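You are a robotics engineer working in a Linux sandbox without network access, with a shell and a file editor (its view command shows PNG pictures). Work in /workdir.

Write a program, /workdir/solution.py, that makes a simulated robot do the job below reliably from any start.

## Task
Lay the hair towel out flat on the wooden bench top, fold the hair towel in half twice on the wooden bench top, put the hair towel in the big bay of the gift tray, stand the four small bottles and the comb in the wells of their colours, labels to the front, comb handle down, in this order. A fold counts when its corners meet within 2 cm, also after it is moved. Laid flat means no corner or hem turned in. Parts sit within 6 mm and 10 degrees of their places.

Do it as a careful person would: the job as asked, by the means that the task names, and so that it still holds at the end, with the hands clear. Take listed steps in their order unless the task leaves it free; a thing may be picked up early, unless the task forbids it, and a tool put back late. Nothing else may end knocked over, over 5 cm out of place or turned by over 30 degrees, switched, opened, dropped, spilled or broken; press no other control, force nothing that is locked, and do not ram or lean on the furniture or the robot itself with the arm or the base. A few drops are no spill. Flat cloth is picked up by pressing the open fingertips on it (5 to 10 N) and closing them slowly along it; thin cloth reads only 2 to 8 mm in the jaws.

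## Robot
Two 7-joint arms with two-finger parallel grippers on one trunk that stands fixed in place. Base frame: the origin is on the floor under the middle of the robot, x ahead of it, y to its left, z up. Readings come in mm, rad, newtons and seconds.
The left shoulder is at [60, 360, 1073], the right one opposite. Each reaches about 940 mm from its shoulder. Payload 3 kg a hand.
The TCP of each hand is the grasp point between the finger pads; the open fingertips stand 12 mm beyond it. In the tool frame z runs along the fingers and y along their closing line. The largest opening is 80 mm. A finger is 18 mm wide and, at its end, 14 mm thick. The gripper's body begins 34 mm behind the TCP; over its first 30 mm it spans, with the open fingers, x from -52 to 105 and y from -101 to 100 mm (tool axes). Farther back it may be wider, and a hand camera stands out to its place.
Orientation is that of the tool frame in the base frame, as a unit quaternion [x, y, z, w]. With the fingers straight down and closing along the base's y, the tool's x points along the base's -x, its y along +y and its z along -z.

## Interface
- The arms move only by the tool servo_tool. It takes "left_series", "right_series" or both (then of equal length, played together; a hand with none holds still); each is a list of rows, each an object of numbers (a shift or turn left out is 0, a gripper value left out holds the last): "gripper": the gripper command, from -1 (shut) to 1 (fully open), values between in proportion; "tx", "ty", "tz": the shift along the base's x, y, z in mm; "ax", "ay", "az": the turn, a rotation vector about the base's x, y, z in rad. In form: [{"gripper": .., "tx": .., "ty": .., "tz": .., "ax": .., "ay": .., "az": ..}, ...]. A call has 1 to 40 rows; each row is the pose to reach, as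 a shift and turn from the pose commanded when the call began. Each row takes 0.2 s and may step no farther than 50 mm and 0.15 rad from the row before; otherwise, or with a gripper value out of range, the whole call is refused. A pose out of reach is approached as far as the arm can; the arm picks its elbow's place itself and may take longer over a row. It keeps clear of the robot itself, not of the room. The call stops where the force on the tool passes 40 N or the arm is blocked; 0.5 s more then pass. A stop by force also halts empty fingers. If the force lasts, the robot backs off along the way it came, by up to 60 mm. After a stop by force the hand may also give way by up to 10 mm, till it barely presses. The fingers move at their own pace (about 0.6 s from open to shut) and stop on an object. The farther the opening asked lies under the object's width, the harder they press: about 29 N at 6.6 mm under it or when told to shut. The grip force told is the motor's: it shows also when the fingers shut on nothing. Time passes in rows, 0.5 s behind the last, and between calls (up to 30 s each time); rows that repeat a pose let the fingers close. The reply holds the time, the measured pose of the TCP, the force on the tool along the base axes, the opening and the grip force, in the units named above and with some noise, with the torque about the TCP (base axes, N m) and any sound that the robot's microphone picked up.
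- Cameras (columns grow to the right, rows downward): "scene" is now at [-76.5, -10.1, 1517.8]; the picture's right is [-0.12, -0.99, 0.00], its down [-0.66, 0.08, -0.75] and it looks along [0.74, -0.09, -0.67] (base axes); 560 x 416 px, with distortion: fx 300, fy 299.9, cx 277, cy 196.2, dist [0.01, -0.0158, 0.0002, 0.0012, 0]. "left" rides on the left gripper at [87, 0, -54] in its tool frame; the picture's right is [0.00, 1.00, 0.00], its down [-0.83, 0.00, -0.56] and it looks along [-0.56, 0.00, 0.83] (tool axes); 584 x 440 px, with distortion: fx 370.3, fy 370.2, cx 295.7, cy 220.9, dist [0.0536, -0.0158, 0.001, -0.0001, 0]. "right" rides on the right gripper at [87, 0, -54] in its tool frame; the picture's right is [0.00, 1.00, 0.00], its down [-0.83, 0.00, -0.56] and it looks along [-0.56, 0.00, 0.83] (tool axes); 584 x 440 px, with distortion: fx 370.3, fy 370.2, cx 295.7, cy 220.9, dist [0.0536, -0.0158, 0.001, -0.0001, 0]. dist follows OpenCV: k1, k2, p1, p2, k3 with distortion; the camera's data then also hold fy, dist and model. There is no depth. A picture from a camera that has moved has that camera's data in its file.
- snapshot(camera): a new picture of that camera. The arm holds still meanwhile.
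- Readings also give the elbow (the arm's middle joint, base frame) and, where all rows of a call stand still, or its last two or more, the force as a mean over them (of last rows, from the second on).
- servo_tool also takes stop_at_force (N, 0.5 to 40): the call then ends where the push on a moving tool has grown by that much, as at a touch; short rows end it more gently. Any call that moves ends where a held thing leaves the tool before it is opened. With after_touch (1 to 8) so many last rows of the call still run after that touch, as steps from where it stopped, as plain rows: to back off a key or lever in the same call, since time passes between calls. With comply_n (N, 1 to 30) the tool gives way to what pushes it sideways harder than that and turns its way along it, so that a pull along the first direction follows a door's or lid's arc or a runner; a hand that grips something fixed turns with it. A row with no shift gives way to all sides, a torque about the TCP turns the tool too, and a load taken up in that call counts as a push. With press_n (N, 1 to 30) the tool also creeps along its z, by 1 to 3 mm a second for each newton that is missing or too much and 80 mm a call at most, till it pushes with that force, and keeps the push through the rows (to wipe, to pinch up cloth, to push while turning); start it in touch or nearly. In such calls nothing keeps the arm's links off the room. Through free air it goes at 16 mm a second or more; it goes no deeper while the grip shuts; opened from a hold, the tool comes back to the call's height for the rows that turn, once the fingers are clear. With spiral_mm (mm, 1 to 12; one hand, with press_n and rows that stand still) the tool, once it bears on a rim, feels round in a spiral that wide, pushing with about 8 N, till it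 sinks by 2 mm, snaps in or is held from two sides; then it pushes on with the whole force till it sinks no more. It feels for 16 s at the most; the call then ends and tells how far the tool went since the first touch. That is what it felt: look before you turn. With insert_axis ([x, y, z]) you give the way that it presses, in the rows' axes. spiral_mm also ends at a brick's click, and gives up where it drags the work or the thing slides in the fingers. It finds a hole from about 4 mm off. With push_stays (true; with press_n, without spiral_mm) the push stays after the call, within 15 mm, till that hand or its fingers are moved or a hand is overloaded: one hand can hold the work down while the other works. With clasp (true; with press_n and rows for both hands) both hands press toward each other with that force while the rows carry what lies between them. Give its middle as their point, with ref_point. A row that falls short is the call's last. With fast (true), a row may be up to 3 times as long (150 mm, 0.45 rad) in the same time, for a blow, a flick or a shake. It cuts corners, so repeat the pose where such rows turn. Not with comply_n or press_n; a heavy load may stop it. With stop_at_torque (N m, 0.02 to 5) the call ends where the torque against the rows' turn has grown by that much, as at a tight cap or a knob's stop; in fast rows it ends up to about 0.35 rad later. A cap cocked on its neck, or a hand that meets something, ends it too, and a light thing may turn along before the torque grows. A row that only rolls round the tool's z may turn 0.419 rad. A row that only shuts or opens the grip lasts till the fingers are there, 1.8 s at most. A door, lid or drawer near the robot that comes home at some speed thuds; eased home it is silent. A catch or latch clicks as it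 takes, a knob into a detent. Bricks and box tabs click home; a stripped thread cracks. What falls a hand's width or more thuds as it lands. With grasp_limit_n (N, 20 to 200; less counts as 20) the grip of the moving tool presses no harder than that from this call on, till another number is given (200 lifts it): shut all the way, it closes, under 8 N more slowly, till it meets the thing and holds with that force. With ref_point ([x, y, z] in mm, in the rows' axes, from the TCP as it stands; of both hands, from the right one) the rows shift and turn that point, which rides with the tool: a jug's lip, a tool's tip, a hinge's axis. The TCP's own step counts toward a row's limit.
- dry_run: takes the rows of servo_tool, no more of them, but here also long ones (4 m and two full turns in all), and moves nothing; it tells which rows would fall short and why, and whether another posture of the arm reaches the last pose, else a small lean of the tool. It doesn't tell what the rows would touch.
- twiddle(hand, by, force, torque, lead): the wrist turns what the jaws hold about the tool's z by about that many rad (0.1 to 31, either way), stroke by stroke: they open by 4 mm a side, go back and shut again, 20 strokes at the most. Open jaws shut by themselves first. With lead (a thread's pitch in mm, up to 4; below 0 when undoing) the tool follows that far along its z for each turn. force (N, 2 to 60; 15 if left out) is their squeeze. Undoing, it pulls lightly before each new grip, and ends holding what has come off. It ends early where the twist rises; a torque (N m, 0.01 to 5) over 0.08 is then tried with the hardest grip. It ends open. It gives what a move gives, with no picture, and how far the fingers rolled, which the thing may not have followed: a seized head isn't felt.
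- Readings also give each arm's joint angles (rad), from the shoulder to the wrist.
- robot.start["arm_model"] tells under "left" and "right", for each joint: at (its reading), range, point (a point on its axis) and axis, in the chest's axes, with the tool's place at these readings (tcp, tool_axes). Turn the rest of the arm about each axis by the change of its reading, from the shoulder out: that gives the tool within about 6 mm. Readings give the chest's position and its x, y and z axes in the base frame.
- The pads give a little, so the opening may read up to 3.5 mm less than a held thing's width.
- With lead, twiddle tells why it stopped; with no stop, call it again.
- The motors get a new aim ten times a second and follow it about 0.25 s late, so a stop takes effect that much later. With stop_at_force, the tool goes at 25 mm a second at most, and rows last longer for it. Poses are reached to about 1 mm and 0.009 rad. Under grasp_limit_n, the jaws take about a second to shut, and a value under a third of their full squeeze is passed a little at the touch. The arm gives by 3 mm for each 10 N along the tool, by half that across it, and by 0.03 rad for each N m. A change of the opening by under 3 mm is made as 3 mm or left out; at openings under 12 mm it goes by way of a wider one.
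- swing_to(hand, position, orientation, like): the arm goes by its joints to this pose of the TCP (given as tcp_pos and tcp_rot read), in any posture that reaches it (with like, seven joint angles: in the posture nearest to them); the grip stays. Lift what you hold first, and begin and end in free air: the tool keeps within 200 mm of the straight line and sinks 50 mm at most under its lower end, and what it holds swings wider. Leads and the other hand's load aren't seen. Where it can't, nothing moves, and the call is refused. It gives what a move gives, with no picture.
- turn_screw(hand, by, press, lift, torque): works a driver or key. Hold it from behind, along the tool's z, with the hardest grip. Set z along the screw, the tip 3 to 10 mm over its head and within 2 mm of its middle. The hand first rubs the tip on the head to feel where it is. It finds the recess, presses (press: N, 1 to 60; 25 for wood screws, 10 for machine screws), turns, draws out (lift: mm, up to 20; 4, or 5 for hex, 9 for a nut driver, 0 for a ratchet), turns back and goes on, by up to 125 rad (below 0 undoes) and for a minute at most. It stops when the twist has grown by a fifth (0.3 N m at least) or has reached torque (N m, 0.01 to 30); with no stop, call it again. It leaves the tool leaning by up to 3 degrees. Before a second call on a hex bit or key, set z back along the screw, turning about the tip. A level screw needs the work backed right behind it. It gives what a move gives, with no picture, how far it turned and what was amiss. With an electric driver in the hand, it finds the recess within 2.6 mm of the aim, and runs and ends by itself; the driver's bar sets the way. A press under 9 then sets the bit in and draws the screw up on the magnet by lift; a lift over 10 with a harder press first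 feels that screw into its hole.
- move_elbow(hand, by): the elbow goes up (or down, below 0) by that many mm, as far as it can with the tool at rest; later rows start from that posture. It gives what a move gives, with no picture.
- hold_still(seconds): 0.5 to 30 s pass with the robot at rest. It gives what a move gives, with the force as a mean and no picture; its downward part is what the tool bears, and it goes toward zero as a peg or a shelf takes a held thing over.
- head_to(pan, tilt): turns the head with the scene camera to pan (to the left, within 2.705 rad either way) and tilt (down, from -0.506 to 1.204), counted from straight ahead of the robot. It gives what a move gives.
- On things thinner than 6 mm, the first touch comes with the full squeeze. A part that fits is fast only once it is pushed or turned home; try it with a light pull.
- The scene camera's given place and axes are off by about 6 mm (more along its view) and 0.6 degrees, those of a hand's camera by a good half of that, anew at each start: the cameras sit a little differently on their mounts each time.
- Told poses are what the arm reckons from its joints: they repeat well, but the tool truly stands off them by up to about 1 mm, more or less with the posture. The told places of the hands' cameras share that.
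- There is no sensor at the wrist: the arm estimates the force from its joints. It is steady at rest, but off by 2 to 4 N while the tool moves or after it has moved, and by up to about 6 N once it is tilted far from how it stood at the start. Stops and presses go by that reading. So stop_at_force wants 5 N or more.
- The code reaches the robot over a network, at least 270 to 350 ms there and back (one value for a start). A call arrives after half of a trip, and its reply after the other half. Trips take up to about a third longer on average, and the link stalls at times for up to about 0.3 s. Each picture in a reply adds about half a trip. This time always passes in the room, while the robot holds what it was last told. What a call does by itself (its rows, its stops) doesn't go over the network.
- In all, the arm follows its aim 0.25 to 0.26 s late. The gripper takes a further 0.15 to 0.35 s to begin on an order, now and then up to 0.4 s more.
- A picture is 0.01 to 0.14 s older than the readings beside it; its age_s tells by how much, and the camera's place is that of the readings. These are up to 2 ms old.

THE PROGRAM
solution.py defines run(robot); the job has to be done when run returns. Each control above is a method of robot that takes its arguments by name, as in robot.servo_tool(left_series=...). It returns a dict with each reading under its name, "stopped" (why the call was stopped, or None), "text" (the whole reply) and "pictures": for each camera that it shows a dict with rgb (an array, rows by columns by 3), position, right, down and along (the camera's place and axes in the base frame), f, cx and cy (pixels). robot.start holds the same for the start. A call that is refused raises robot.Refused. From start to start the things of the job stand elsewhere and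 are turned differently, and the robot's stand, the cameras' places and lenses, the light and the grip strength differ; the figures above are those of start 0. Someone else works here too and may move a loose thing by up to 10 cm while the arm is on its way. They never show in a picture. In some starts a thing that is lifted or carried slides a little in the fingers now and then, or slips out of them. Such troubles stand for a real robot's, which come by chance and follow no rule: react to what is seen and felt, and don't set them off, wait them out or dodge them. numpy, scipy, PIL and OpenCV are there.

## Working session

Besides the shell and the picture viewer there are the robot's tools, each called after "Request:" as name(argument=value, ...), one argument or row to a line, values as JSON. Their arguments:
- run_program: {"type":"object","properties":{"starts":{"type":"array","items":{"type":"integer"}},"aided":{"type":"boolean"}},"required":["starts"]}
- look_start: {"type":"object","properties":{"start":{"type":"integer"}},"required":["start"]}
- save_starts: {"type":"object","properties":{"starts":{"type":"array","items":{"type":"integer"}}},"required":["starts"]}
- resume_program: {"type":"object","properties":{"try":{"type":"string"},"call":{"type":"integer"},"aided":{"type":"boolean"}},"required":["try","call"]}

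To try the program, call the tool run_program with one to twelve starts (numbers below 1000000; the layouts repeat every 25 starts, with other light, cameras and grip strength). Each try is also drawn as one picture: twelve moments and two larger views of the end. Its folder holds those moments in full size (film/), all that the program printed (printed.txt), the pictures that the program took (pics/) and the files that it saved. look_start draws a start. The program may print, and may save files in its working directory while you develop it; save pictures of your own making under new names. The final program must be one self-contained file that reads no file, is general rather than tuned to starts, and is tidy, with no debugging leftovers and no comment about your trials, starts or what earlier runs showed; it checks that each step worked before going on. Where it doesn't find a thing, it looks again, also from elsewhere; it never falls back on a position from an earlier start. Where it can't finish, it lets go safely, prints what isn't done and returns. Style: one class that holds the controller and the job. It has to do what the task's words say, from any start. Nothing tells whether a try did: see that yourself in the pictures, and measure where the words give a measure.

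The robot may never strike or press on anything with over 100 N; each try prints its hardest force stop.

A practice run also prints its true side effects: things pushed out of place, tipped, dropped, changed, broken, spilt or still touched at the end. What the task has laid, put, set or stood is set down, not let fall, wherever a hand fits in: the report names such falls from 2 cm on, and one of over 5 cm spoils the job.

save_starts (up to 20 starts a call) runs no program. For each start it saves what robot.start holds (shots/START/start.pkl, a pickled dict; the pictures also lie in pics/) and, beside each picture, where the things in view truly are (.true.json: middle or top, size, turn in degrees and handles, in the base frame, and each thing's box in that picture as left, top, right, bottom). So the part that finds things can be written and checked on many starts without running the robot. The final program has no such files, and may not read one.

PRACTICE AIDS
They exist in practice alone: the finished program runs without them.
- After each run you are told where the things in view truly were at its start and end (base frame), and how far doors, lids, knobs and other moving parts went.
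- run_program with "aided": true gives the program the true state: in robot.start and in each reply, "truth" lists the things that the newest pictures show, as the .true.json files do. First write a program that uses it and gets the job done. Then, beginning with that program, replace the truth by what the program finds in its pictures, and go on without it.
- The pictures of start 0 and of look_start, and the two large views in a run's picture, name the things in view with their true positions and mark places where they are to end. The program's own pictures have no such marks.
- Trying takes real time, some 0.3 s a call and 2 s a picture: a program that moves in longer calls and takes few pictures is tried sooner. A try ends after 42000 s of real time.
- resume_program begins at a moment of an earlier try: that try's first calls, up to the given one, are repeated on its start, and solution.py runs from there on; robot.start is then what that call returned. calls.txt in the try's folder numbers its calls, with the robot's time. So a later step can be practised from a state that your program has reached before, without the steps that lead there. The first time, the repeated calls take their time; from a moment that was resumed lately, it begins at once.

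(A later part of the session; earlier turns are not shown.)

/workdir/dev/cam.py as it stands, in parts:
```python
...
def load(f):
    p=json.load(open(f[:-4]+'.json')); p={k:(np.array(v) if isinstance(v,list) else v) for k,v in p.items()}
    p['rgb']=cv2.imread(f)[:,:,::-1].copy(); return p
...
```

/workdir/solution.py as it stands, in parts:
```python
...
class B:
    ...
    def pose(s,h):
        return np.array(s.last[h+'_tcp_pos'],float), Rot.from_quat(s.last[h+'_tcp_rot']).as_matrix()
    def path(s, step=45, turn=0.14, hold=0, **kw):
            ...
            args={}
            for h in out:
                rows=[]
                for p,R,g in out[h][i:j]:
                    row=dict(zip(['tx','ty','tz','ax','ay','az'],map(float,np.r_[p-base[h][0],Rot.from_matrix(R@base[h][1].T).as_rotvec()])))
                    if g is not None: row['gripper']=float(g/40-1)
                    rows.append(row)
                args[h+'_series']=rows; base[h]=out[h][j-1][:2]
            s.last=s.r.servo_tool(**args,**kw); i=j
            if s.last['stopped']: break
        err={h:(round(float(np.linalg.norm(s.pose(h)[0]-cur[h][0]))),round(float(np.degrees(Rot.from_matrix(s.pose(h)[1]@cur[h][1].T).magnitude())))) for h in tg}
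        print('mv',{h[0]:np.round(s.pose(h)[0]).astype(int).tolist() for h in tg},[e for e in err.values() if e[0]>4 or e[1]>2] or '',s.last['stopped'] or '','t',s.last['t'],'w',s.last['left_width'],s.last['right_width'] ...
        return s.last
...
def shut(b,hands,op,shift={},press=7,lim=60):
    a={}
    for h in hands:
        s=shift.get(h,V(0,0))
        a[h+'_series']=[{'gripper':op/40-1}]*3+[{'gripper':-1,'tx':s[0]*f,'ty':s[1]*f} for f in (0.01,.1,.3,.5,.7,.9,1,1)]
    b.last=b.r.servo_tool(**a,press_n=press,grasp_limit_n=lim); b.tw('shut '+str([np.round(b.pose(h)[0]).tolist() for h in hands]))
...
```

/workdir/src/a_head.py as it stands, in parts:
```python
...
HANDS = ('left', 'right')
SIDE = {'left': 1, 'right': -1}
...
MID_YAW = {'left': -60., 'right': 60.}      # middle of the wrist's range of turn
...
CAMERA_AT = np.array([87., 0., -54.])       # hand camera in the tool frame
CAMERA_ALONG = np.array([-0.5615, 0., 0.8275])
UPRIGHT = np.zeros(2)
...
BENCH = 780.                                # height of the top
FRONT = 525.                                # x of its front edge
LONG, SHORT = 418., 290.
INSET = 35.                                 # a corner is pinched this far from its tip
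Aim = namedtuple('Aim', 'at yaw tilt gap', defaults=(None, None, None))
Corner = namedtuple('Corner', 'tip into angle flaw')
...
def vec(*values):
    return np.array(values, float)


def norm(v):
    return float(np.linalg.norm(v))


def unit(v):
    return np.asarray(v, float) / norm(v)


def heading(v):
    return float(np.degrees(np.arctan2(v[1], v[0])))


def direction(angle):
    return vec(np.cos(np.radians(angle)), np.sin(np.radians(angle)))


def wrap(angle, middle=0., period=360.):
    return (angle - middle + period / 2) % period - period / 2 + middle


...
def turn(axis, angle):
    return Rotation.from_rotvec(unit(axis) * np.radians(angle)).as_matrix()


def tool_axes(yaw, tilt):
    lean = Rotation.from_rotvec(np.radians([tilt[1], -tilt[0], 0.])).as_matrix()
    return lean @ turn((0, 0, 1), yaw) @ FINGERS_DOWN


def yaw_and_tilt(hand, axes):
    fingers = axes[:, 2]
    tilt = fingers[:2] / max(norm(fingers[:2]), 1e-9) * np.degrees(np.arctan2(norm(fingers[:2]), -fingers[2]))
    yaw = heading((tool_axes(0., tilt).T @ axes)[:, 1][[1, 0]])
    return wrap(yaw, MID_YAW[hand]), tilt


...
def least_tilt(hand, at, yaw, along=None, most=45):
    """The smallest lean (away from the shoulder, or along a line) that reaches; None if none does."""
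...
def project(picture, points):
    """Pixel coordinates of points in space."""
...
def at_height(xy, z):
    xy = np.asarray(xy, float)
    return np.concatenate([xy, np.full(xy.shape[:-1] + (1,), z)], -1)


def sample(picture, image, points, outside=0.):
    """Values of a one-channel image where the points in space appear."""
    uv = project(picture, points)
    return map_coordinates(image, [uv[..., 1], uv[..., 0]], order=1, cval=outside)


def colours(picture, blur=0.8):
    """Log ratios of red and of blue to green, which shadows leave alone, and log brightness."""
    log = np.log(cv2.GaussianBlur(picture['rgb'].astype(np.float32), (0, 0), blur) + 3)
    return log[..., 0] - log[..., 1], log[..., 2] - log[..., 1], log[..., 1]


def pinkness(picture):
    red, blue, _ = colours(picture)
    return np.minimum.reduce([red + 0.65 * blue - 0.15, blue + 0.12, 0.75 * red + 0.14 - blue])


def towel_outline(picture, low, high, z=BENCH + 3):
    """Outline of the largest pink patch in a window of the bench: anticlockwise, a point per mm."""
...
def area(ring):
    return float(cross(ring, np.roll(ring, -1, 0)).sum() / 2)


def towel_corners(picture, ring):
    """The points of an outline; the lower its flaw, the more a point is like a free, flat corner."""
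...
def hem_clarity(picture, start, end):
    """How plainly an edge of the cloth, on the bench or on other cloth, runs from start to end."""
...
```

```bash
cd /workdir && python3 - <<'EOF'
s=open('src/a_head.py').read()
s=s.replace('''    return log[..., 0] - log[..., 1], log[..., 2] - log[..., 1], log[..., 1]
''','''    cast = picture.get('cast', (0., 0.))
    return log[..., 0] - log[..., 1] - cast[0], log[..., 2] - log[..., 1] - cast[1], log[..., 1]
''')
s=s.replace('''[red + 0.65 * blue - 0.15, blue + 0.12, 0.75 * red + 0.14 - blue]''','''[red + 0.65 * blue - 0.15, red - 0.11, blue + 0.12, 0.75 * red + 0.14 - blue]''')
s=s.replace('''LONG, SHORT''','''WOOD = (0.04, -0.15)                        # its colour, as colours() gives it in neutral light
LONG, SHORT''')
s+='''

def point_towards(ring, away, near=None):
    """Where an outline reaches farthest in a direction, as a corner to pinch."""
    reach = ring @ away
    if near is not None:
        reach = np.where(np.linalg.norm(ring - near, axis=1) < 45, reach, -np.inf)
    i = int(np.argmax(reach))
    around = ring[(i + np.arange(-30, 31)) % len(ring)]
    i += int(np.flatnonzero(around @ away > ring[i] @ away - 8).mean()) - 30
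    tip, before, after = ring[np.array([i, i - 60, i + 60]) % len(ring)]
    angle = abs(wrap(heading(before - tip) - heading(after - tip)))
    into = unit(unit(before - tip) + unit(after - tip)) if angle < 140 else -away
    return Corner(tip, into, angle, np.inf)


def mount_error(picture, tcp, axes, gap):
    """Shift (along its own axes) and roll of a hand camera that put the finger pads where they show."""
    log = np.log(cv2.GaussianBlur(picture['rgb'].astype(np.float32).sum(2), (0, 0), 0.7) + 30)
    across, down = cv2.Sobel(log, -1, 1, 0) / 8, cv2.Sobel(log, -1, 0, 1) / 8
    marks, seen = [], []
    for side in (-1, 1):
        pad = tcp + np.array([[9, side * (gap / 2 + 5), 12], [-8, side * gap / 2, 9]]) @ axes.T
        (u_end, v_end), (u_face, v_face) = np.round(project(picture, pad))
        end = cv2.getRectSubPix(cv2.blur(np.clip(-down, -.3, .3), (27, 1)), (101, 101), (u_end, v_end))
        face = cv2.getRectSubPix(cv2.blur(np.clip(-side * across, -.3, .3), (1, 17)), (101, 101), (u_face, v_face))
        fit = (np.minimum(end, face) + 0.3 * (end + face))[4:-4, 4:-4]
        row, column = np.add(np.unravel_index(np.argmax(fit), fit.shape), 4)
        if min(end[row, column], face[row, column]) < 0.035:
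            return None
        steps = np.arange(-3, 4)
        marks.append(pad)
        seen += [v_end + row - 50 + np.average(steps, weights=np.maximum(end[row + steps, column], 0) ** 2),
                 u_face + column - 50 + np.average(steps, weights=np.maximum(face[row, column + steps], 0) ** 2)]

    def misfit(error):
        pixels = project(remounted(picture, error), np.array(marks))
        return np.stack([pixels[:, 0, 1], pixels[:, 1, 0]], 1).ravel() - seen

    error = least_squares(misfit, np.zeros(4)).x
    return error if norm(error[:3]) < 16 and abs(error[3]) < 1.5 else None


def remounted(picture, error):
    roll = turn(picture['along'], error[3])
    shift = error[:3] @ np.array([picture['right'], picture['down'], picture['along']])
    return {**picture, 'position': picture['position'] + shift,
            'right': roll @ picture['right'], 'down': roll @ picture['down']}
'''
open('src/a_head.py','w').write(s)
EOF
cat > src/c_ctrl.py <<'EOF'


class Setback(Exception):
    """A step did not go as planned; the caller looks again and starts it anew."""


class GiftPacker:
    """Drives the two arms and does the job."""

    def __init__(self, robot):
        self.robot = robot
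        self.state = dict(robot.start)
        self.mount = {hand: np.zeros(4) for hand in HANDS}
        self.cast = {}
        self.cloth = {}         # hand -> direction of the cloth that it holds, counted from its yaw
        self.lane = None        # y where the free part of the bench begins, left of the tray

    # ------------------------------------------------------------ controller

    def call(self, control, **arguments):
        try:
            reply = getattr(self.robot, control)(**arguments)
        except self.robot.Refused as refusal:
            raise Setback(f'{control} was refused: {refusal}')
        self.state.update(reply)
        return reply

    def tcp(self, hand):
        return np.array(self.state[f'{hand}_tcp_pos'], float)

    def axes(self, hand):
        return Rotation.from_quat(self.state[f'{hand}_tcp_rot']).as_matrix()

    def yaw(self, hand):
        return yaw_and_tilt(hand, self.axes(hand))[0]

    def tilt(self, hand):
        return yaw_and_tilt(hand, self.axes(hand))[1]

    def gap(self, hand):
        return self.state[f'{hand}_width']

    def move(self, ways, step=45., swing=8., rest=0, **options):
        """Takes each hand of `ways` through its aims, together, by `step` mm and `swing` degrees a row.

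        An aim without yaw or gap keeps it; one without tilt leans only as far as the reach needs.
        Returns why the motion was cut short, or None.
        """
        ways = {hand: [way] if isinstance(way, Aim) else way for hand, way in ways.items()}
        last = {hand: np.r_[self.tcp(hand), self.yaw(hand), self.tilt(hand)] for hand in ways}
        rows = []
        for aims in zip(*ways.values()):
            goals, count = {}, 1
            for hand, aim in zip(ways, aims):
                yaw = last[hand][3] if aim.yaw is None else aim.yaw
                tilt = least_tilt(hand, aim.at, yaw) if aim.tilt is None else aim.tilt
                if tilt is None:
                    raise Setback(f'the {hand} hand cannot reach {np.round(aim.at)}')
                goals[hand] = np.r_[aim.at, yaw, tilt]
                change = goals[hand] - last[hand]
                turning = np.hypot(change[3], norm(change[4:])) * (1 + norm(tilt) / 200)
                count = max(count, int(np.ceil(max(norm(change[:3]) / step, turning / swing))))
            for k in range(1, count + 1):
                rows.append({hand: (last[hand] + (goals[hand] - last[hand]) * k / count, aim.gap)
                             for hand, aim in zip(ways, aims)})
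            last = goals
        return self.play(rows + rows[-1:] * rest, **options)

    def play(self, rows, **options):
        """Sends rows of absolute poses, in as many calls as they need."""
        base = {hand: (self.tcp(hand), self.axes(hand)) for hand in rows[0]}
        while rows:
            series = {hand: [] for hand in base}
            for row in rows[:40]:
                poses = {hand: (pose[:3], tool_axes(pose[3], pose[4:])) for hand, (pose, _) in row.items()}
                turns = {hand: Rotation.from_matrix(poses[hand][1] @ base[hand][1].T).as_rotvec() for hand in row}
                if max(map(norm, turns.values())) > 2.8:
                    break
                for hand, (_, gap) in row.items():
                    values = np.r_[poses[hand][0] - base[hand][0], turns[hand]]
                    entry = dict(zip(('tx', 'ty', 'tz', 'ax', 'ay', 'az'), values.tolist()))
                    series[hand].append(entry if gap is None else {**entry, 'gripper': gap / 40. - 1})
                reached, rows = poses, rows[1:]
            base = reached
            stopped = self.call('servo_tool', **{f'{hand}_series': s for hand, s in series.items()}, **options)['stopped']
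            if stopped:
                return stopped
        return None

    def go(self, ways, **options):
        """Like move, where nothing should get in the way."""
        stopped = self.move(ways, **options)
        if stopped:
            raise Setback(stopped)

    def shifted(self, hand, shift, gap=None):
        return Aim(self.tcp(hand) + shift, None, None if shift[2] > 20 else self.tilt(hand), gap)

    def picture(self, camera):
        picture = self.call('snapshot', camera=camera)['pictures'][camera]
        picture = {key: np.asarray(value) for key, value in picture.items()}
        picture['cast'] = self.cast.get(camera, (0., 0.))
        return remounted(picture, self.mount[camera]) if camera in HANDS else picture

    @staticmethod
    def viewpoint(target, distance, yaw, dip=0.):
        """The aim from which the hand camera looks at a target; a dip of 34 looks straight down."""
        tilt = -dip * direction(yaw)
        axes = tool_axes(yaw, tilt)
        return Aim(target - axes @ (CAMERA_ALONG * distance + CAMERA_AT), yaw, tilt, 80.)

    def park(self, *hands):
        self.go({hand: [Aim(vec(*self.tcp(hand)[:2], max(self.tcp(hand)[2], 1000.)), gap=80.),
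                        Aim(vec(400., SIDE[hand] * 520., 1120.), 0., UPRIGHT)] for hand in hands})

    def calibrate(self, hand):
        """Finds how the hand camera sits and tints, with its fingers and the bare wood in view."""
        for x, y, z in ((600., 130., 960.), (650., 180., 930.), (560., 100., 930.)):
            y = self.lane + (y if hand == 'right' else 560. - y)
            self.go({hand: Aim(vec(x, y, z), 0., UPRIGHT, 80.)}, rest=1)
            picture = self.picture(hand)
            error = mount_error(picture, self.tcp(hand), self.axes(hand), self.gap(hand))
            if error is not None:
                self.mount[hand] = error
                self.cast[hand] = self.colour_cast(picture)
                return
        print(f'The {hand} camera could not be checked against its fingers; using it as told.')

    def colour_cast(self, picture):
        red, blue, _ = colours({**picture, 'cast': (0., 0.)}, 2.)
        grid = at_height(np.mgrid[FRONT + 15:900:6, self.lane + 20:self.lane + 560:6].reshape(2, -1).T, BENCH)
        red, blue = sample(picture, red, grid, np.nan), sample(picture, blue, grid, np.nan)
        sums = red + blue
        low, high = np.nanpercentile(sums, (10, 35))
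        wood = (sums >= low) & (sums <= high)
        return np.median(red[wood]) - WOOD[0], np.median(blue[wood]) - WOOD[1]
EOF
cat > src/d_towel.py <<'EOF'

    # ------------------------------------------------------------ seeing and holding the towel

    def survey(self, hand):
        """A picture of the free part of the bench and the towel's outline in it."""
        for x, y, distance in ((690., 290., 500.), (680., 150., 560.), (680., 400., 560.)):
            yaw = 0. if hand == 'left' else 35.
            self.go({hand: [self.shifted(hand, vec(0, 0, max(0., 950. - self.tcp(hand)[2]))),
                            self.viewpoint(vec(x, self.lane + y, BENCH), distance, yaw, 5.)]}, rest=1)
            picture = self.picture(hand)
            ring = towel_outline(picture, (FRONT - 90, self.lane - 260), (990, self.lane + 720))
            if ring is not None:
                return picture, ring
        raise Setback('the towel is not to be seen')

    def close_up(self, hand, corner):
        """The corner as the hand that hovers over it sees it."""
        picture = self.picture(hand)
        ring = towel_outline(picture, corner.tip - 110, corner.tip + 110)
        if ring is not None:
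            for seen in towel_corners(picture, ring):
                if norm(seen.tip - corner.tip) < 18 and seen.into @ corner.into > 0.85 and seen.flaw < 12:
                    return seen
            seen = point_towards(ring, -corner.into, corner.tip)
            if norm(seen.tip - corner.tip) < 22 and seen.into @ corner.into > 0.5:
                return seen
        raise Setback('the corner is not where it was')

    @staticmethod
    def pinch_aim(hand, corner):
        """Fingers on either side of a corner's middle line, both tips level; None if out of reach."""
        at = vec(*(corner.tip + INSET * corner.into), BENCH + 24)
        yaw = wrap(heading(corner.into), MID_YAW[hand])
        if abs(yaw - MID_YAW[hand]) > 125:
            yaw = wrap(yaw, MID_YAW[hand], 180.)
        tilt = least_tilt(hand, at, yaw, corner.into, 14)
        return None if tilt is None or at[0] < FRONT + 12 else Aim(at, yaw, tilt, 52.)

    def pinch(self, drifts, gap, press=7.):
        """Presses the open fingertips on the cloth and shuts them, each hand drifting as they shut."""
        gaps = [gap] * 5 + list(np.linspace(gap, 14., int((gap - 14) / 7) + 1)[1:]) + [0.] * 4
        series = {f'{hand}_series': [{'gripper': g / 40. - 1, 'tx': drift[0] * (gap - g) / 2, 'ty': drift[1] * (gap - g) / 2}
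                                     for g in gaps] for hand, drift in drifts.items()}
        self.call('servo_tool', **series, press_n=press, grasp_limit_n=60.)

    def pinch_corners(self, corners):
        aims = {hand: self.pinch_aim(hand, corner) for hand, corner in corners.items()}
        if None in aims.values():
            raise Setback('the corner is out of reach')
        self.go({hand: Aim(aim.at + (0, 0, 85), aim.yaw, None, 80.) for hand, aim in aims.items()}, rest=1)
        corners = {hand: self.close_up(hand, corner) for hand, corner in corners.items()}
        for hand, corner in corners.items():
            aim = self.pinch_aim(hand, corner) or aims[hand]
            aims[hand] = aim._replace(yaw=wrap(aim.yaw, aims[hand].yaw, 180.))
        self.go({hand: [aim._replace(at=aim.at + (0, 0, 40)), aim] for hand, aim in aims.items()})
        self.pinch({hand: UPRIGHT for hand in aims}, 52.)
        self.cloth.update({hand: wrap(heading(corner.into) - aims[hand].yaw) for hand, corner in corners.items()})
        self.go({hand: self.shifted(hand, vec(*(12 * corner.into), 45)) for hand, corner in corners.items()}, step=25.)
        self.check_hold(*corners)

    def check_hold(self, *hands):
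        for hand in hands:
            if self.gap(hand) < 1.2:
                raise Setback(f'the {hand} hand has no cloth')

    def trailing(self, hand, angle):
        """The yaw at which the held cloth leaves the fingers in a given direction."""
        yaw = wrap(angle - self.cloth[hand], MID_YAW[hand])
        return float(np.clip(yaw, MID_YAW[hand] - 135, MID_YAW[hand] + 135))

    def let_go(self, *hands):
        """Opens the fingers and lifts them off, away from the cloth."""
        away = {hand: -12 * direction(self.yaw(hand) + self.cloth.pop(hand)) for hand in hands}
        self.go({hand: [self.shifted(hand, vec(0, 0, 0), 40.)] * 5 + [self.shifted(hand, vec(*away[hand], 90))]
                 for hand in hands})

    def put_down(self):
        """After a setback: lays whatever cloth is still held on the free part of the bench."""
        for hand in [hand for hand in self.cloth if self.gap(hand) < 1.2]:
            del self.cloth[hand]
        if len(self.cloth) == 2:
            self.go({hand: [Aim(vec(x, self.lane + 290 + SIDE[hand] * 130, z)) for x, z in ((600., 1100.), (760., 830.))]
                     for hand in HANDS}, step=30.)
        elif self.cloth:
            hand, = self.cloth
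            self.park(*set(HANDS) - {hand})
            self.drag_out(hand)
        if self.cloth:
            self.let_go(*self.cloth)
        self.park(*HANDS)

    # ------------------------------------------------------------ laying the towel out

    def drag_out(self, hand):
        """Hangs the towel from one hand and draws it out along the bench, its lowest point last."""
        def place(x, along, z):
            return vec(x, self.lane + 310 + SIDE[hand] * along, z)

        yaw = self.trailing(hand, -SIDE[hand] * 90.)
        here = self.tcp(hand)
        self.go({hand: [Aim(vec(*(here + place(640, -100, 0))[:2] / 2, 1120.)), Aim(place(610, -240, 1300), yaw)]},
                step=35., rest=3)
        self.go({hand: [Aim(place(*p)) for p in ((615, -210, 1268), (630, -100, 1215), (655, 50, 1090),
                                                 (680, 190, 940), (690, 270, 860))]}, step=30.)
        self.check_hold(hand)

    def drape(self, middle, span, slant, end):
        """Stretches the towel between the hands, hangs it before the bench and draws it up over the edge."""
        def pair(x, half, z):
            return {hand: Aim(vec(x, middle + SIDE[hand] * half, z), self.trailing(hand, -SIDE[hand] * slant))
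                    for hand in HANDS}

        half = min(span, norm((self.tcp('left') - self.tcp('right'))[:2]) + 20) / 2 - 25
        self.go(pair(600., half, 1110.), step=35.)
        self.move(pair(600., span / 2 + 15, 1110.), step=10., stop_at_force=5.)
        self.check_hold(*HANDS)
        half = (self.tcp('left')[1] - self.tcp('right')[1]) / 2 - 8
        self.go(pair(470., half, 1090.), step=30., rest=3)
        way = [pair(x, half, z) for x, z in ((470., 960.), (560., 920.), (end - 90, 850.), (end, 812.))]
        self.go({hand: [aims[hand] for aims in way] for hand in HANDS}, step=30.)
        self.check_hold(*HANDS)

    def flat_corners(self, picture, ring):
        """The corners (near and far, for each hand) if the towel lies flat with its length across."""
        corners = [corner for corner in towel_corners(picture, ring) if corner.flaw < 14][:4]
        if len(corners) < 4 or area(ring) < 0.93 * LONG * SHORT:
            return None
        corners.sort(key=lambda corner: corner.tip[1])
        named = dict(zip(HANDS, (sorted(corners[k:k + 2], key=lambda corner: corner.tip[0]) for k in (2, 0))))
        sides = [norm(named[hand][0].tip - named[hand][1].tip) - SHORT for hand in HANDS]
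        sides += [norm(named['left'][k].tip - named['right'][k].tip) - LONG for k in (0, 1)]
        return named if max(map(abs, sides)) < 22 else None

    def long_hem(self, picture, corners, held=None):
        """The two ends of a long hem that lies on top and that the hands can pinch, or None."""
        hems = []
        for ends in combinations(corners + ([held] if held else []), 2):
            right, left = sorted(ends, key=lambda corner: corner.tip[1])
            hem = left.tip - right.tip
            square = [end for end in ends if end.flaw < 8 and 0.45 < abs(end.into @ unit(hem)) < 0.9]
            if (square and abs(norm(hem) - LONG) < 30 and hem[1] > 260
                    and left.into @ hem < 0 < right.into @ hem
                    and self.pinch_aim('left', left) and (right is held or self.pinch_aim('right', right))
                    and hem_clarity(picture, right.tip, left.tip) > 0.04):
                hems.append((right is not held, min(left.flaw, 20) + min(right.flaw, 20), len(hems), left, right))
        return dict(zip(HANDS, min(hems)[3:])) if hems else None

    def lay_by_hem(self, ends):
        self.pinch_corners(ends)
        self.drape(self.towel_right() + LONG / 2, LONG - 1.4 * INSET, 135., FRONT + SHORT + 10)
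        self.let_go(*HANDS)

    def towel_right(self):
        """y of the flat towel's right edge: clear of the tray, and in reach of the left hand."""
        return max(self.lane + 40., -80.)

    def open_by_diagonal(self, corner):
        """From one corner, finds the opposite one and lays the towel doubled between the two."""
        self.pinch_corners({'left': corner})
        for _ in range(2):
            self.drag_out('left')
            picture, ring = self.survey('right')
            held = self.tcp('left')[:2]
            free = ring[np.argmax(np.linalg.norm(ring - held, axis=1))]
            opposite = point_towards(ring, unit(free - held))
            if norm(opposite.tip - held) > 425:
                break
        else:
            self.let_go('left')
            self.park('right')
            return
        self.pinch_corners({'right': opposite})
        self.drape(self.lane + 290., np.hypot(LONG, SHORT) - 2 * INSET, 90., 800.)
        self.let_go('left')
        picture, ring = self.survey('left')
        into = direction(self.yaw('right') + self.cloth['right'])
        held = Corner(self.tcp('right')[:2] - INSET * into, into, 0., np.inf)
        corners = [corner for corner in towel_corners(picture, ring) if norm(corner.tip - held.tip) > 150]
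        ends = self.long_hem(picture, corners, held)
        if ends and ends['right'] is held:
            self.lay_by_hem({'left': ends['left']})
        else:
            self.let_go('right')

    def lay_flat(self):
        """Works on the towel until it lies flat; returns its corners."""
        for attempt in range(12):
            try:
                self.park('right')
                picture, ring = self.survey('left')
                flat = self.flat_corners(picture, ring)
                if flat:
                    return flat
                corners = towel_corners(picture, ring)
                ends = self.long_hem(picture, corners)
                if ends:
                    self.lay_by_hem(ends)
                    continue
                corners += [point_towards(ring, direction(angle)) for angle in (135., 90., 180., -90.)]
                corners = [corner for corner in corners if self.pinch_aim('left', corner)]
                if not corners:
                    raise Setback('no corner of the towel is in reach')
                self.open_by_diagonal(min(corners, key=lambda corner: min(corner.flaw, 30) + corner.tip[0] / 40))
            except Setback as setback:
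                print(f'Laying the towel out: {setback}.')
                self.put_down()
        raise Setback('the towel could not be laid flat')
EOF
cat > dev/hook.py <<'EOF'

import time as _time, sys as _sys
_LOG=open('log.txt','w')
def print(*a):
    _LOG.write(' '.join(str(x) for x in a)+'\n'); _LOG.flush()
np.set_printoptions(precision=1,suppress=True)
def _f(x):
    if isinstance(x,Corner): return '<%d,%d %d a%d f%.1f>'%(*x.tip,heading(x.into),x.angle,x.flaw)
    if isinstance(x,dict): return '{'+' '.join('%s:%s'%(str(k)[:5],_f(v)) for k,v in x.items() if k not in('rgb',))+'}' if 'rgb' not in x else 'pic'
    if isinstance(x,np.ndarray): return str(np.round(x,1).tolist()) if x.size<7 else 'arr'
    if isinstance(x,(list,tuple)): return '['+' '.join(_f(v) for v in x)+']'
    if isinstance(x,(float,np.floating)): return '%.2f'%x
    return str(x)
class Dev(GiftPacker):
    n=0; seen={}
    def call(s,control,**a):
        r=GiftPacker.call(s,control,**a); s.n+=1
        for t in r.get('truth',[]): s.seen[t['name']]=t
        if r.get('stopped'): print('   #%d stopped'%s.n,r['stopped'][:110])
        for l in r['text'].split('\n'):
            if 'out of reach' in l or 'sound' in l.lower() or 'thud' in l: print('   #%d'%s.n,l[:170])
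        return r
    def tw(s):
        t=s.seen.get('hair towel')
        if not t: return ''
        c=np.array(t['own_corners']); m=max(norm(p[:2]-q[:2]) for p in c for q in c)
        return '%s %.2f'%(c.astype(int).tolist(),t['lies_open'])+(' MAX %.1f'%m if m<80 else '')
def _wrap(name):
    f=getattr(GiftPacker,name)
    def g(s,*a,**k):
        r=None
        try:
            r=f(s,*a,**k); return r
        except Setback as e:
            r='!! '+str(e)[:60]; raise
        finally:
            print('#%d t%.0f %s %s -> %s | w %.1f %.1f |'%(s.n,s.state['t'],name,_f(a),_f(r),s.gap('left'),s.gap('right')),s.tw() if name in TW else '')
    setattr(Dev,name,g)
TW='survey pinch_corners drag_out drape let_go fold_once fold_twice slide_packet clamp_packet lay_packet'.split()
for _n in TW+'close_up long_hem flat_corners'.split():
    if hasattr(GiftPacker,_n): _wrap(_n)
def _which(robot):
    import pickle,glob
    for f in glob.glob('/workdir/shots/*/start.pkl'):
        d=pickle.load(open(f,'rb'))
        if d['left_tcp_pos']==list(robot.start['left_tcp_pos']): return int(f.split('/')[-2])
EOF
cat > dev/r1.py <<'EOF'
def run(robot):
    j=Dev(robot)
    for t in robot.start['truth']: j.seen[t['name']]=t
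    j.lane=j.seen['wooden bench top']['top'][1]+15
    print('lane',j.lane)
    j.park('left'); j.calibrate('right'); j.park('right'); j.calibrate('left')
    print(_f(j.mount),_f(j.cast))
    try: j.lay_flat()
    except Setback as e: print('FAILED',e)
EOF
cat > dev/mk.sh <<'EOF'
cd /workdir; cat src/[a-y]_*.py dev/hook.py "$@" > solution.py; python3 -m py_compile solution.py
EOF
sed -i 's/for attempt in range(12)/for attempt in range(4)/' src/d_towel.py; sh dev/mk.sh dev/r1.py
```

```text
(no output)
```

Request:
run_program(
  starts=[0,1,2,6],
  aided=true,
)

```text
start 0: the program ran to its end; ended at 290 s after 100 calls; force stops 0; side effects: none; picture: runs/023_start0/film.png
truly, at the start (base frame, mm): hair towel middle [697.0, -17.0, 808.0], its own corners [[811.0, -5.0, 783.0], [679.0, -41.0, 783.0], [643.0, 95.0, 783.0], [702.0, -101.0, 783.0]], 21% lying open; wooden bench top top [770.0, -250.0, 780.0], turned -90.0 degrees; big bay of the gift tray top [667.0, -340.0, 784.0], turned -90.0 degrees; mini shampoo middle [574.0, -681.0, 833.0], turned 14.0 degrees; mini conditioner middle [628.0, -595.0, 841.0], turned -105.0 degrees; hair oil middle [719.0, -581.0, 821.0], turned 129.0 degrees; hair serum middle [568.0, -615.0, 833.0], turned -90.0 degrees; comb middle [568.0, -559.0, 855.0], turned -90.0 degrees
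truly, at the end (base frame, mm): hair towel middle [731.0, 126.0, 785.0], its own corners [[586.0, 320.0, 789.0], [624.0, -91.0, 783.0], [841.0, -61.0, 788.0], [872.0, 327.0, 783.0]], 87% lying open; mini shampoo middle [574.0, -681.0, 833.0], turned 14.0 degrees; mini conditioner middle [628.0, -595.0, 841.0], turned -105.0 degrees; hair oil middle [719.0, -581.0, 821.0], turned 129.0 degrees; hair serum middle [568.0, -615.0, 833.0], turned -90.0 degrees; comb middle [568.0, -559.0, 855.0], turned -90.0 degrees; sponge middle [850.0, 420.0, 796.0]; measuring jug middle [1045.0, 390.0, 852.0], turned -90.0 degrees; lab beaker middle [995.0, 125.0, 827.0], turned -180.0 degrees; conditioner bottle middle [1177.0, -93.0, 941.0], turned -90.0 degrees; conditioner bottle middle [1194.0, -16.0, 941.0], turned -91.0 degrees; kitchen scale middle [1180.0, 185.0, 789.0], turned -90.0 degrees; conditioner bottle middle [1188.0, -187.0, 941.0], turned -91.0 degrees; conditioner bottle middle [1182.0, -267.0, 941.0], turned -89.0 degrees; conditioner bottle middle [1255.0, -19.0, 941.0], turned -92.0 degrees; conditioner bottle middle [1255.0, -93.0, 941.0], turned -88.0 degrees
truly, parts that move: flip lid turns from 0 (shut) to 165 (open) degrees: 0 at the start, 0 to 0 on the way, 0 at the end; kitchen scale tare button slides from 0 (shut) to 2 (open) mm: -0 at the start, -0 to -0 on the way, -0 at the end

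start 1: the program ran to its end; ended at 319 s after 104 calls; force stops 0; side effects: none; picture: runs/023_start1/film.png
truly, at the start (base frame, mm): hair towel middle [718.0, 123.0, 809.0], its own corners [[807.0, 200.0, 783.0], [705.0, 99.0, 784.0], [594.0, 165.0, 783.0], [751.0, 54.0, 784.0]], 20% lying open; wooden bench top top [770.0, -150.0, 780.0], turned -90.0 degrees; big bay of the gift tray top [667.0, -240.0, 784.0], turned -90.0 degrees; mini shampoo middle [754.0, -407.0, 833.0], turned 34.0 degrees; mini conditioner middle [628.0, -495.0, 841.0], turned -105.0 degrees; hair oil middle [564.0, -625.0, 821.0], turned 27.0 degrees; hair serum middle [568.0, -515.0, 833.0], turned -90.0 degrees; comb middle [568.0, -459.0, 855.0], turned -90.0 degrees; kit board middle [600.0, -455.0, 795.0], turned -90.0 degrees; gift tray middle [705.0, -240.0, 798.0], turned -90.0 degrees
truly, at the end (base frame, mm): hair towel middle [745.0, 155.0, 786.0], its own corners [[825.0, 415.0, 789.0], [588.0, 74.0, 783.0], [810.0, -103.0, 784.0], [598.0, 230.0, 787.0]], 60% lying open; wooden bench top top [770.0, -150.0, 780.0], turned -90.0 degrees; mini conditioner middle [628.0, -495.0, 841.0], turned -105.0 degrees; hair oil middle [564.0, -625.0, 821.0], turned 27.0 degrees; hair serum middle [568.0, -515.0, 833.0], turned -90.0 degrees; comb middle [568.0, -459.0, 855.0], turned -90.0 degrees; gift tray middle [705.0, -240.0, 798.0], turned -90.0 degrees; lab beaker middle [995.0, 225.0, 827.0], turned -180.0 degrees; conditioner bottle middle [1175.0, -83.0, 941.0], turned -93.0 degrees; conditioner bottle middle [1177.0, 7.0, 941.0], turned -90.0 degrees; conditioner bottle middle [1186.0, -172.0, 941.0], turned -94.0 degrees; conditioner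 bottle middle [1177.0, 81.0, 941.0], turned -90.0 degrees; conditioner bottle middle [1184.0, -256.0, 941.0], turned -76.0 degrees; kit board middle [600.0, -455.0, 795.0], turned -90.0 degrees; kitchen scale tare button middle [1094.0, 230.0, 799.0], slid to -0.0 (shut 0.0, open 2.0)
truly, parts that move: kitchen scale tare button slides from 0 (shut) to 2 (open) mm: -0 at the start, -0 to -0 on the way, -0 at the end

start 2: the program ran to its end; ended at 341 s after 113 calls; force stops 0; side effects: none; picture: runs/023_start2/film.png
truly, at the start (base frame, mm): hair towel middle [710.0, 88.0, 809.0], its own corners [[823.0, 117.0, 783.0], [687.0, 71.0, 784.0], [616.0, 182.0, 784.0], [710.0, 5.0, 783.0]], 20% lying open; wooden bench top top [770.0, -150.0, 780.0], turned -90.0 degrees; big bay of the gift tray top [667.0, -240.0, 784.0], turned -90.0 degrees; mini shampoo middle [696.0, -483.0, 833.0], turned 106.0 degrees; mini conditioner middle [628.0, -495.0, 841.0], turned -105.0 degrees; hair oil middle [697.0, -386.0, 821.0], turned -82.0 degrees; hair serum middle [568.0, -515.0, 833.0], turned -90.0 degrees; comb middle [568.0, -459.0, 855.0], turned -90.0 degrees; kit board middle [600.0, -455.0, 795.0], turned -90.0 degrees; lab beaker middle [995.0, 225.0, 827.0], turned 180.0 degrees
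truly, at the end (base frame, mm): hair towel middle [715.0, 133.0, 783.0], its own corners [[860.0, -72.0, 784.0], [874.0, 321.0, 788.0], [589.0, 346.0, 783.0], [581.0, -69.0, 785.0]], 93% lying open; wooden bench top top [770.0, -150.0, 780.0], turned -90.0 degrees; mini conditioner middle [628.0, -495.0, 841.0], turned -105.0 degrees; hair serum middle [568.0, -515.0, 833.0], turned -90.0 degrees; comb middle [568.0, -459.0, 855.0], turned -90.0 degrees; lab beaker middle [995.0, 225.0, 827.0], turned 180.0 degrees; sponge middle [850.0, 520.0, 796.0]; gift tray middle [705.0, -240.0, 798.0], turned -90.0 degrees; measuring jug middle [1045.0, 490.0, 852.0], turned -90.0 degrees; conditioner bottle middle [1179.0, -84.0, 941.0], turned -84.0 degrees; conditioner bottle middle [1177.0, 7.0, 941.0], turned -90.0 degrees; kitchen scale middle [1180.0, 285.0, 789.0], turned -90.0 degrees; conditioner bottle middle [1179.0, -175.0, 941.0], turned -91.0 degrees; conditioner bottle middle [1177.0, 81.0, 941.0], turned -90.0 degrees; conditioner bottle middle [1175.0, -258.0, 941.0], turned -91.0 degrees; conditioner bottle middle [1255.0, -92.0, 941.0], turned -92.0 degrees
truly, parts that move: flip lid turns from 0 (shut) to 165 (open) degrees: 0 at the start, 0 to 0 on the way, 0 at the end; kitchen scale tare button slides from 0 (shut) to 2 (open) mm: -0 at the start, -0 to -0 on the way, -0 at the end

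start 6: the program ran to its end; ended at 250 s after 91 calls; force stops 0; side effects: none; picture: runs/023_start6/film.png
truly, at the start (base frame, mm): hair towel middle [662.0, 118.0, 810.0], its own corners [[776.0, 137.0, 783.0], [636.0, 98.0, 783.0], [599.0, 229.0, 783.0], [671.0, 43.0, 785.0]], 20% lying open; wooden bench top top [770.0, -150.0, 780.0], turned -90.0 degrees; big bay of the gift tray top [667.0, -240.0, 784.0], turned -90.0 degrees; mini shampoo middle [692.0, -577.0, 833.0], turned 156.0 degrees; mini conditioner middle [628.0, -495.0, 841.0], turned -105.0 degrees; hair oil middle [636.0, -614.0, 821.0], turned 7.0 degrees; hair serum middle [568.0, -515.0, 833.0], turned -90.0 degrees; comb middle [568.0, -459.0, 855.0], turned -90.0 degrees; kit board middle [600.0, -455.0, 795.0], turned -90.0 degrees; gift tray middle [705.0, -240.0, 798.0], turned -90.0 degrees
truly, at the end (base frame, mm): hair towel middle [715.0, 138.0, 784.0], its own corners [[878.0, -33.0, 787.0], [873.0, 326.0, 783.0], [588.0, 342.0, 783.0], [590.0, -72.0, 783.0]], 89% lying open; wooden bench top top [770.0, -150.0, 780.0], turned -90.0 degrees; big bay of the gift tray top [667.0, -240.0, 784.0], turned -90.0 degrees; hair serum middle [568.0, -515.0, 833.0], turned -90.0 degrees; comb middle [568.0, -459.0, 855.0], turned -90.0 degrees; lab beaker middle [995.0, 225.0, 827.0], turned 180.0 degrees; sponge middle [850.0, 520.0, 796.0]; gift tray middle [705.0, -240.0, 798.0], turned -90.0 degrees; measuring jug middle [1045.0, 490.0, 852.0], turned -90.0 degrees; conditioner bottle middle [1177.0, 7.0, 941.0], turned -90.0 degrees; conditioner bottle middle [1176.0, -88.0, 941.0], turned -91.0 degrees; kitchen scale middle [1180.0, 285.0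, 789.0], turned -90.0 degrees; conditioner bottle middle [1179.0, 85.0, 941.0], turned -95.0 degrees; conditioner bottle middle [1177.0, -165.0, 941.0], turned -90.0 degrees; conditioner bottle middle [1187.0, -254.0, 941.0], turned -95.0 degrees; conditioner bottle middle [1255.0, 6.0, 941.0], turned -88.0 degrees
truly, parts that move: kitchen scale tare button slides from 0 (shut) to 2 (open) mm: -0 at the start, -0 to -0 on the way, -0 at the end
```

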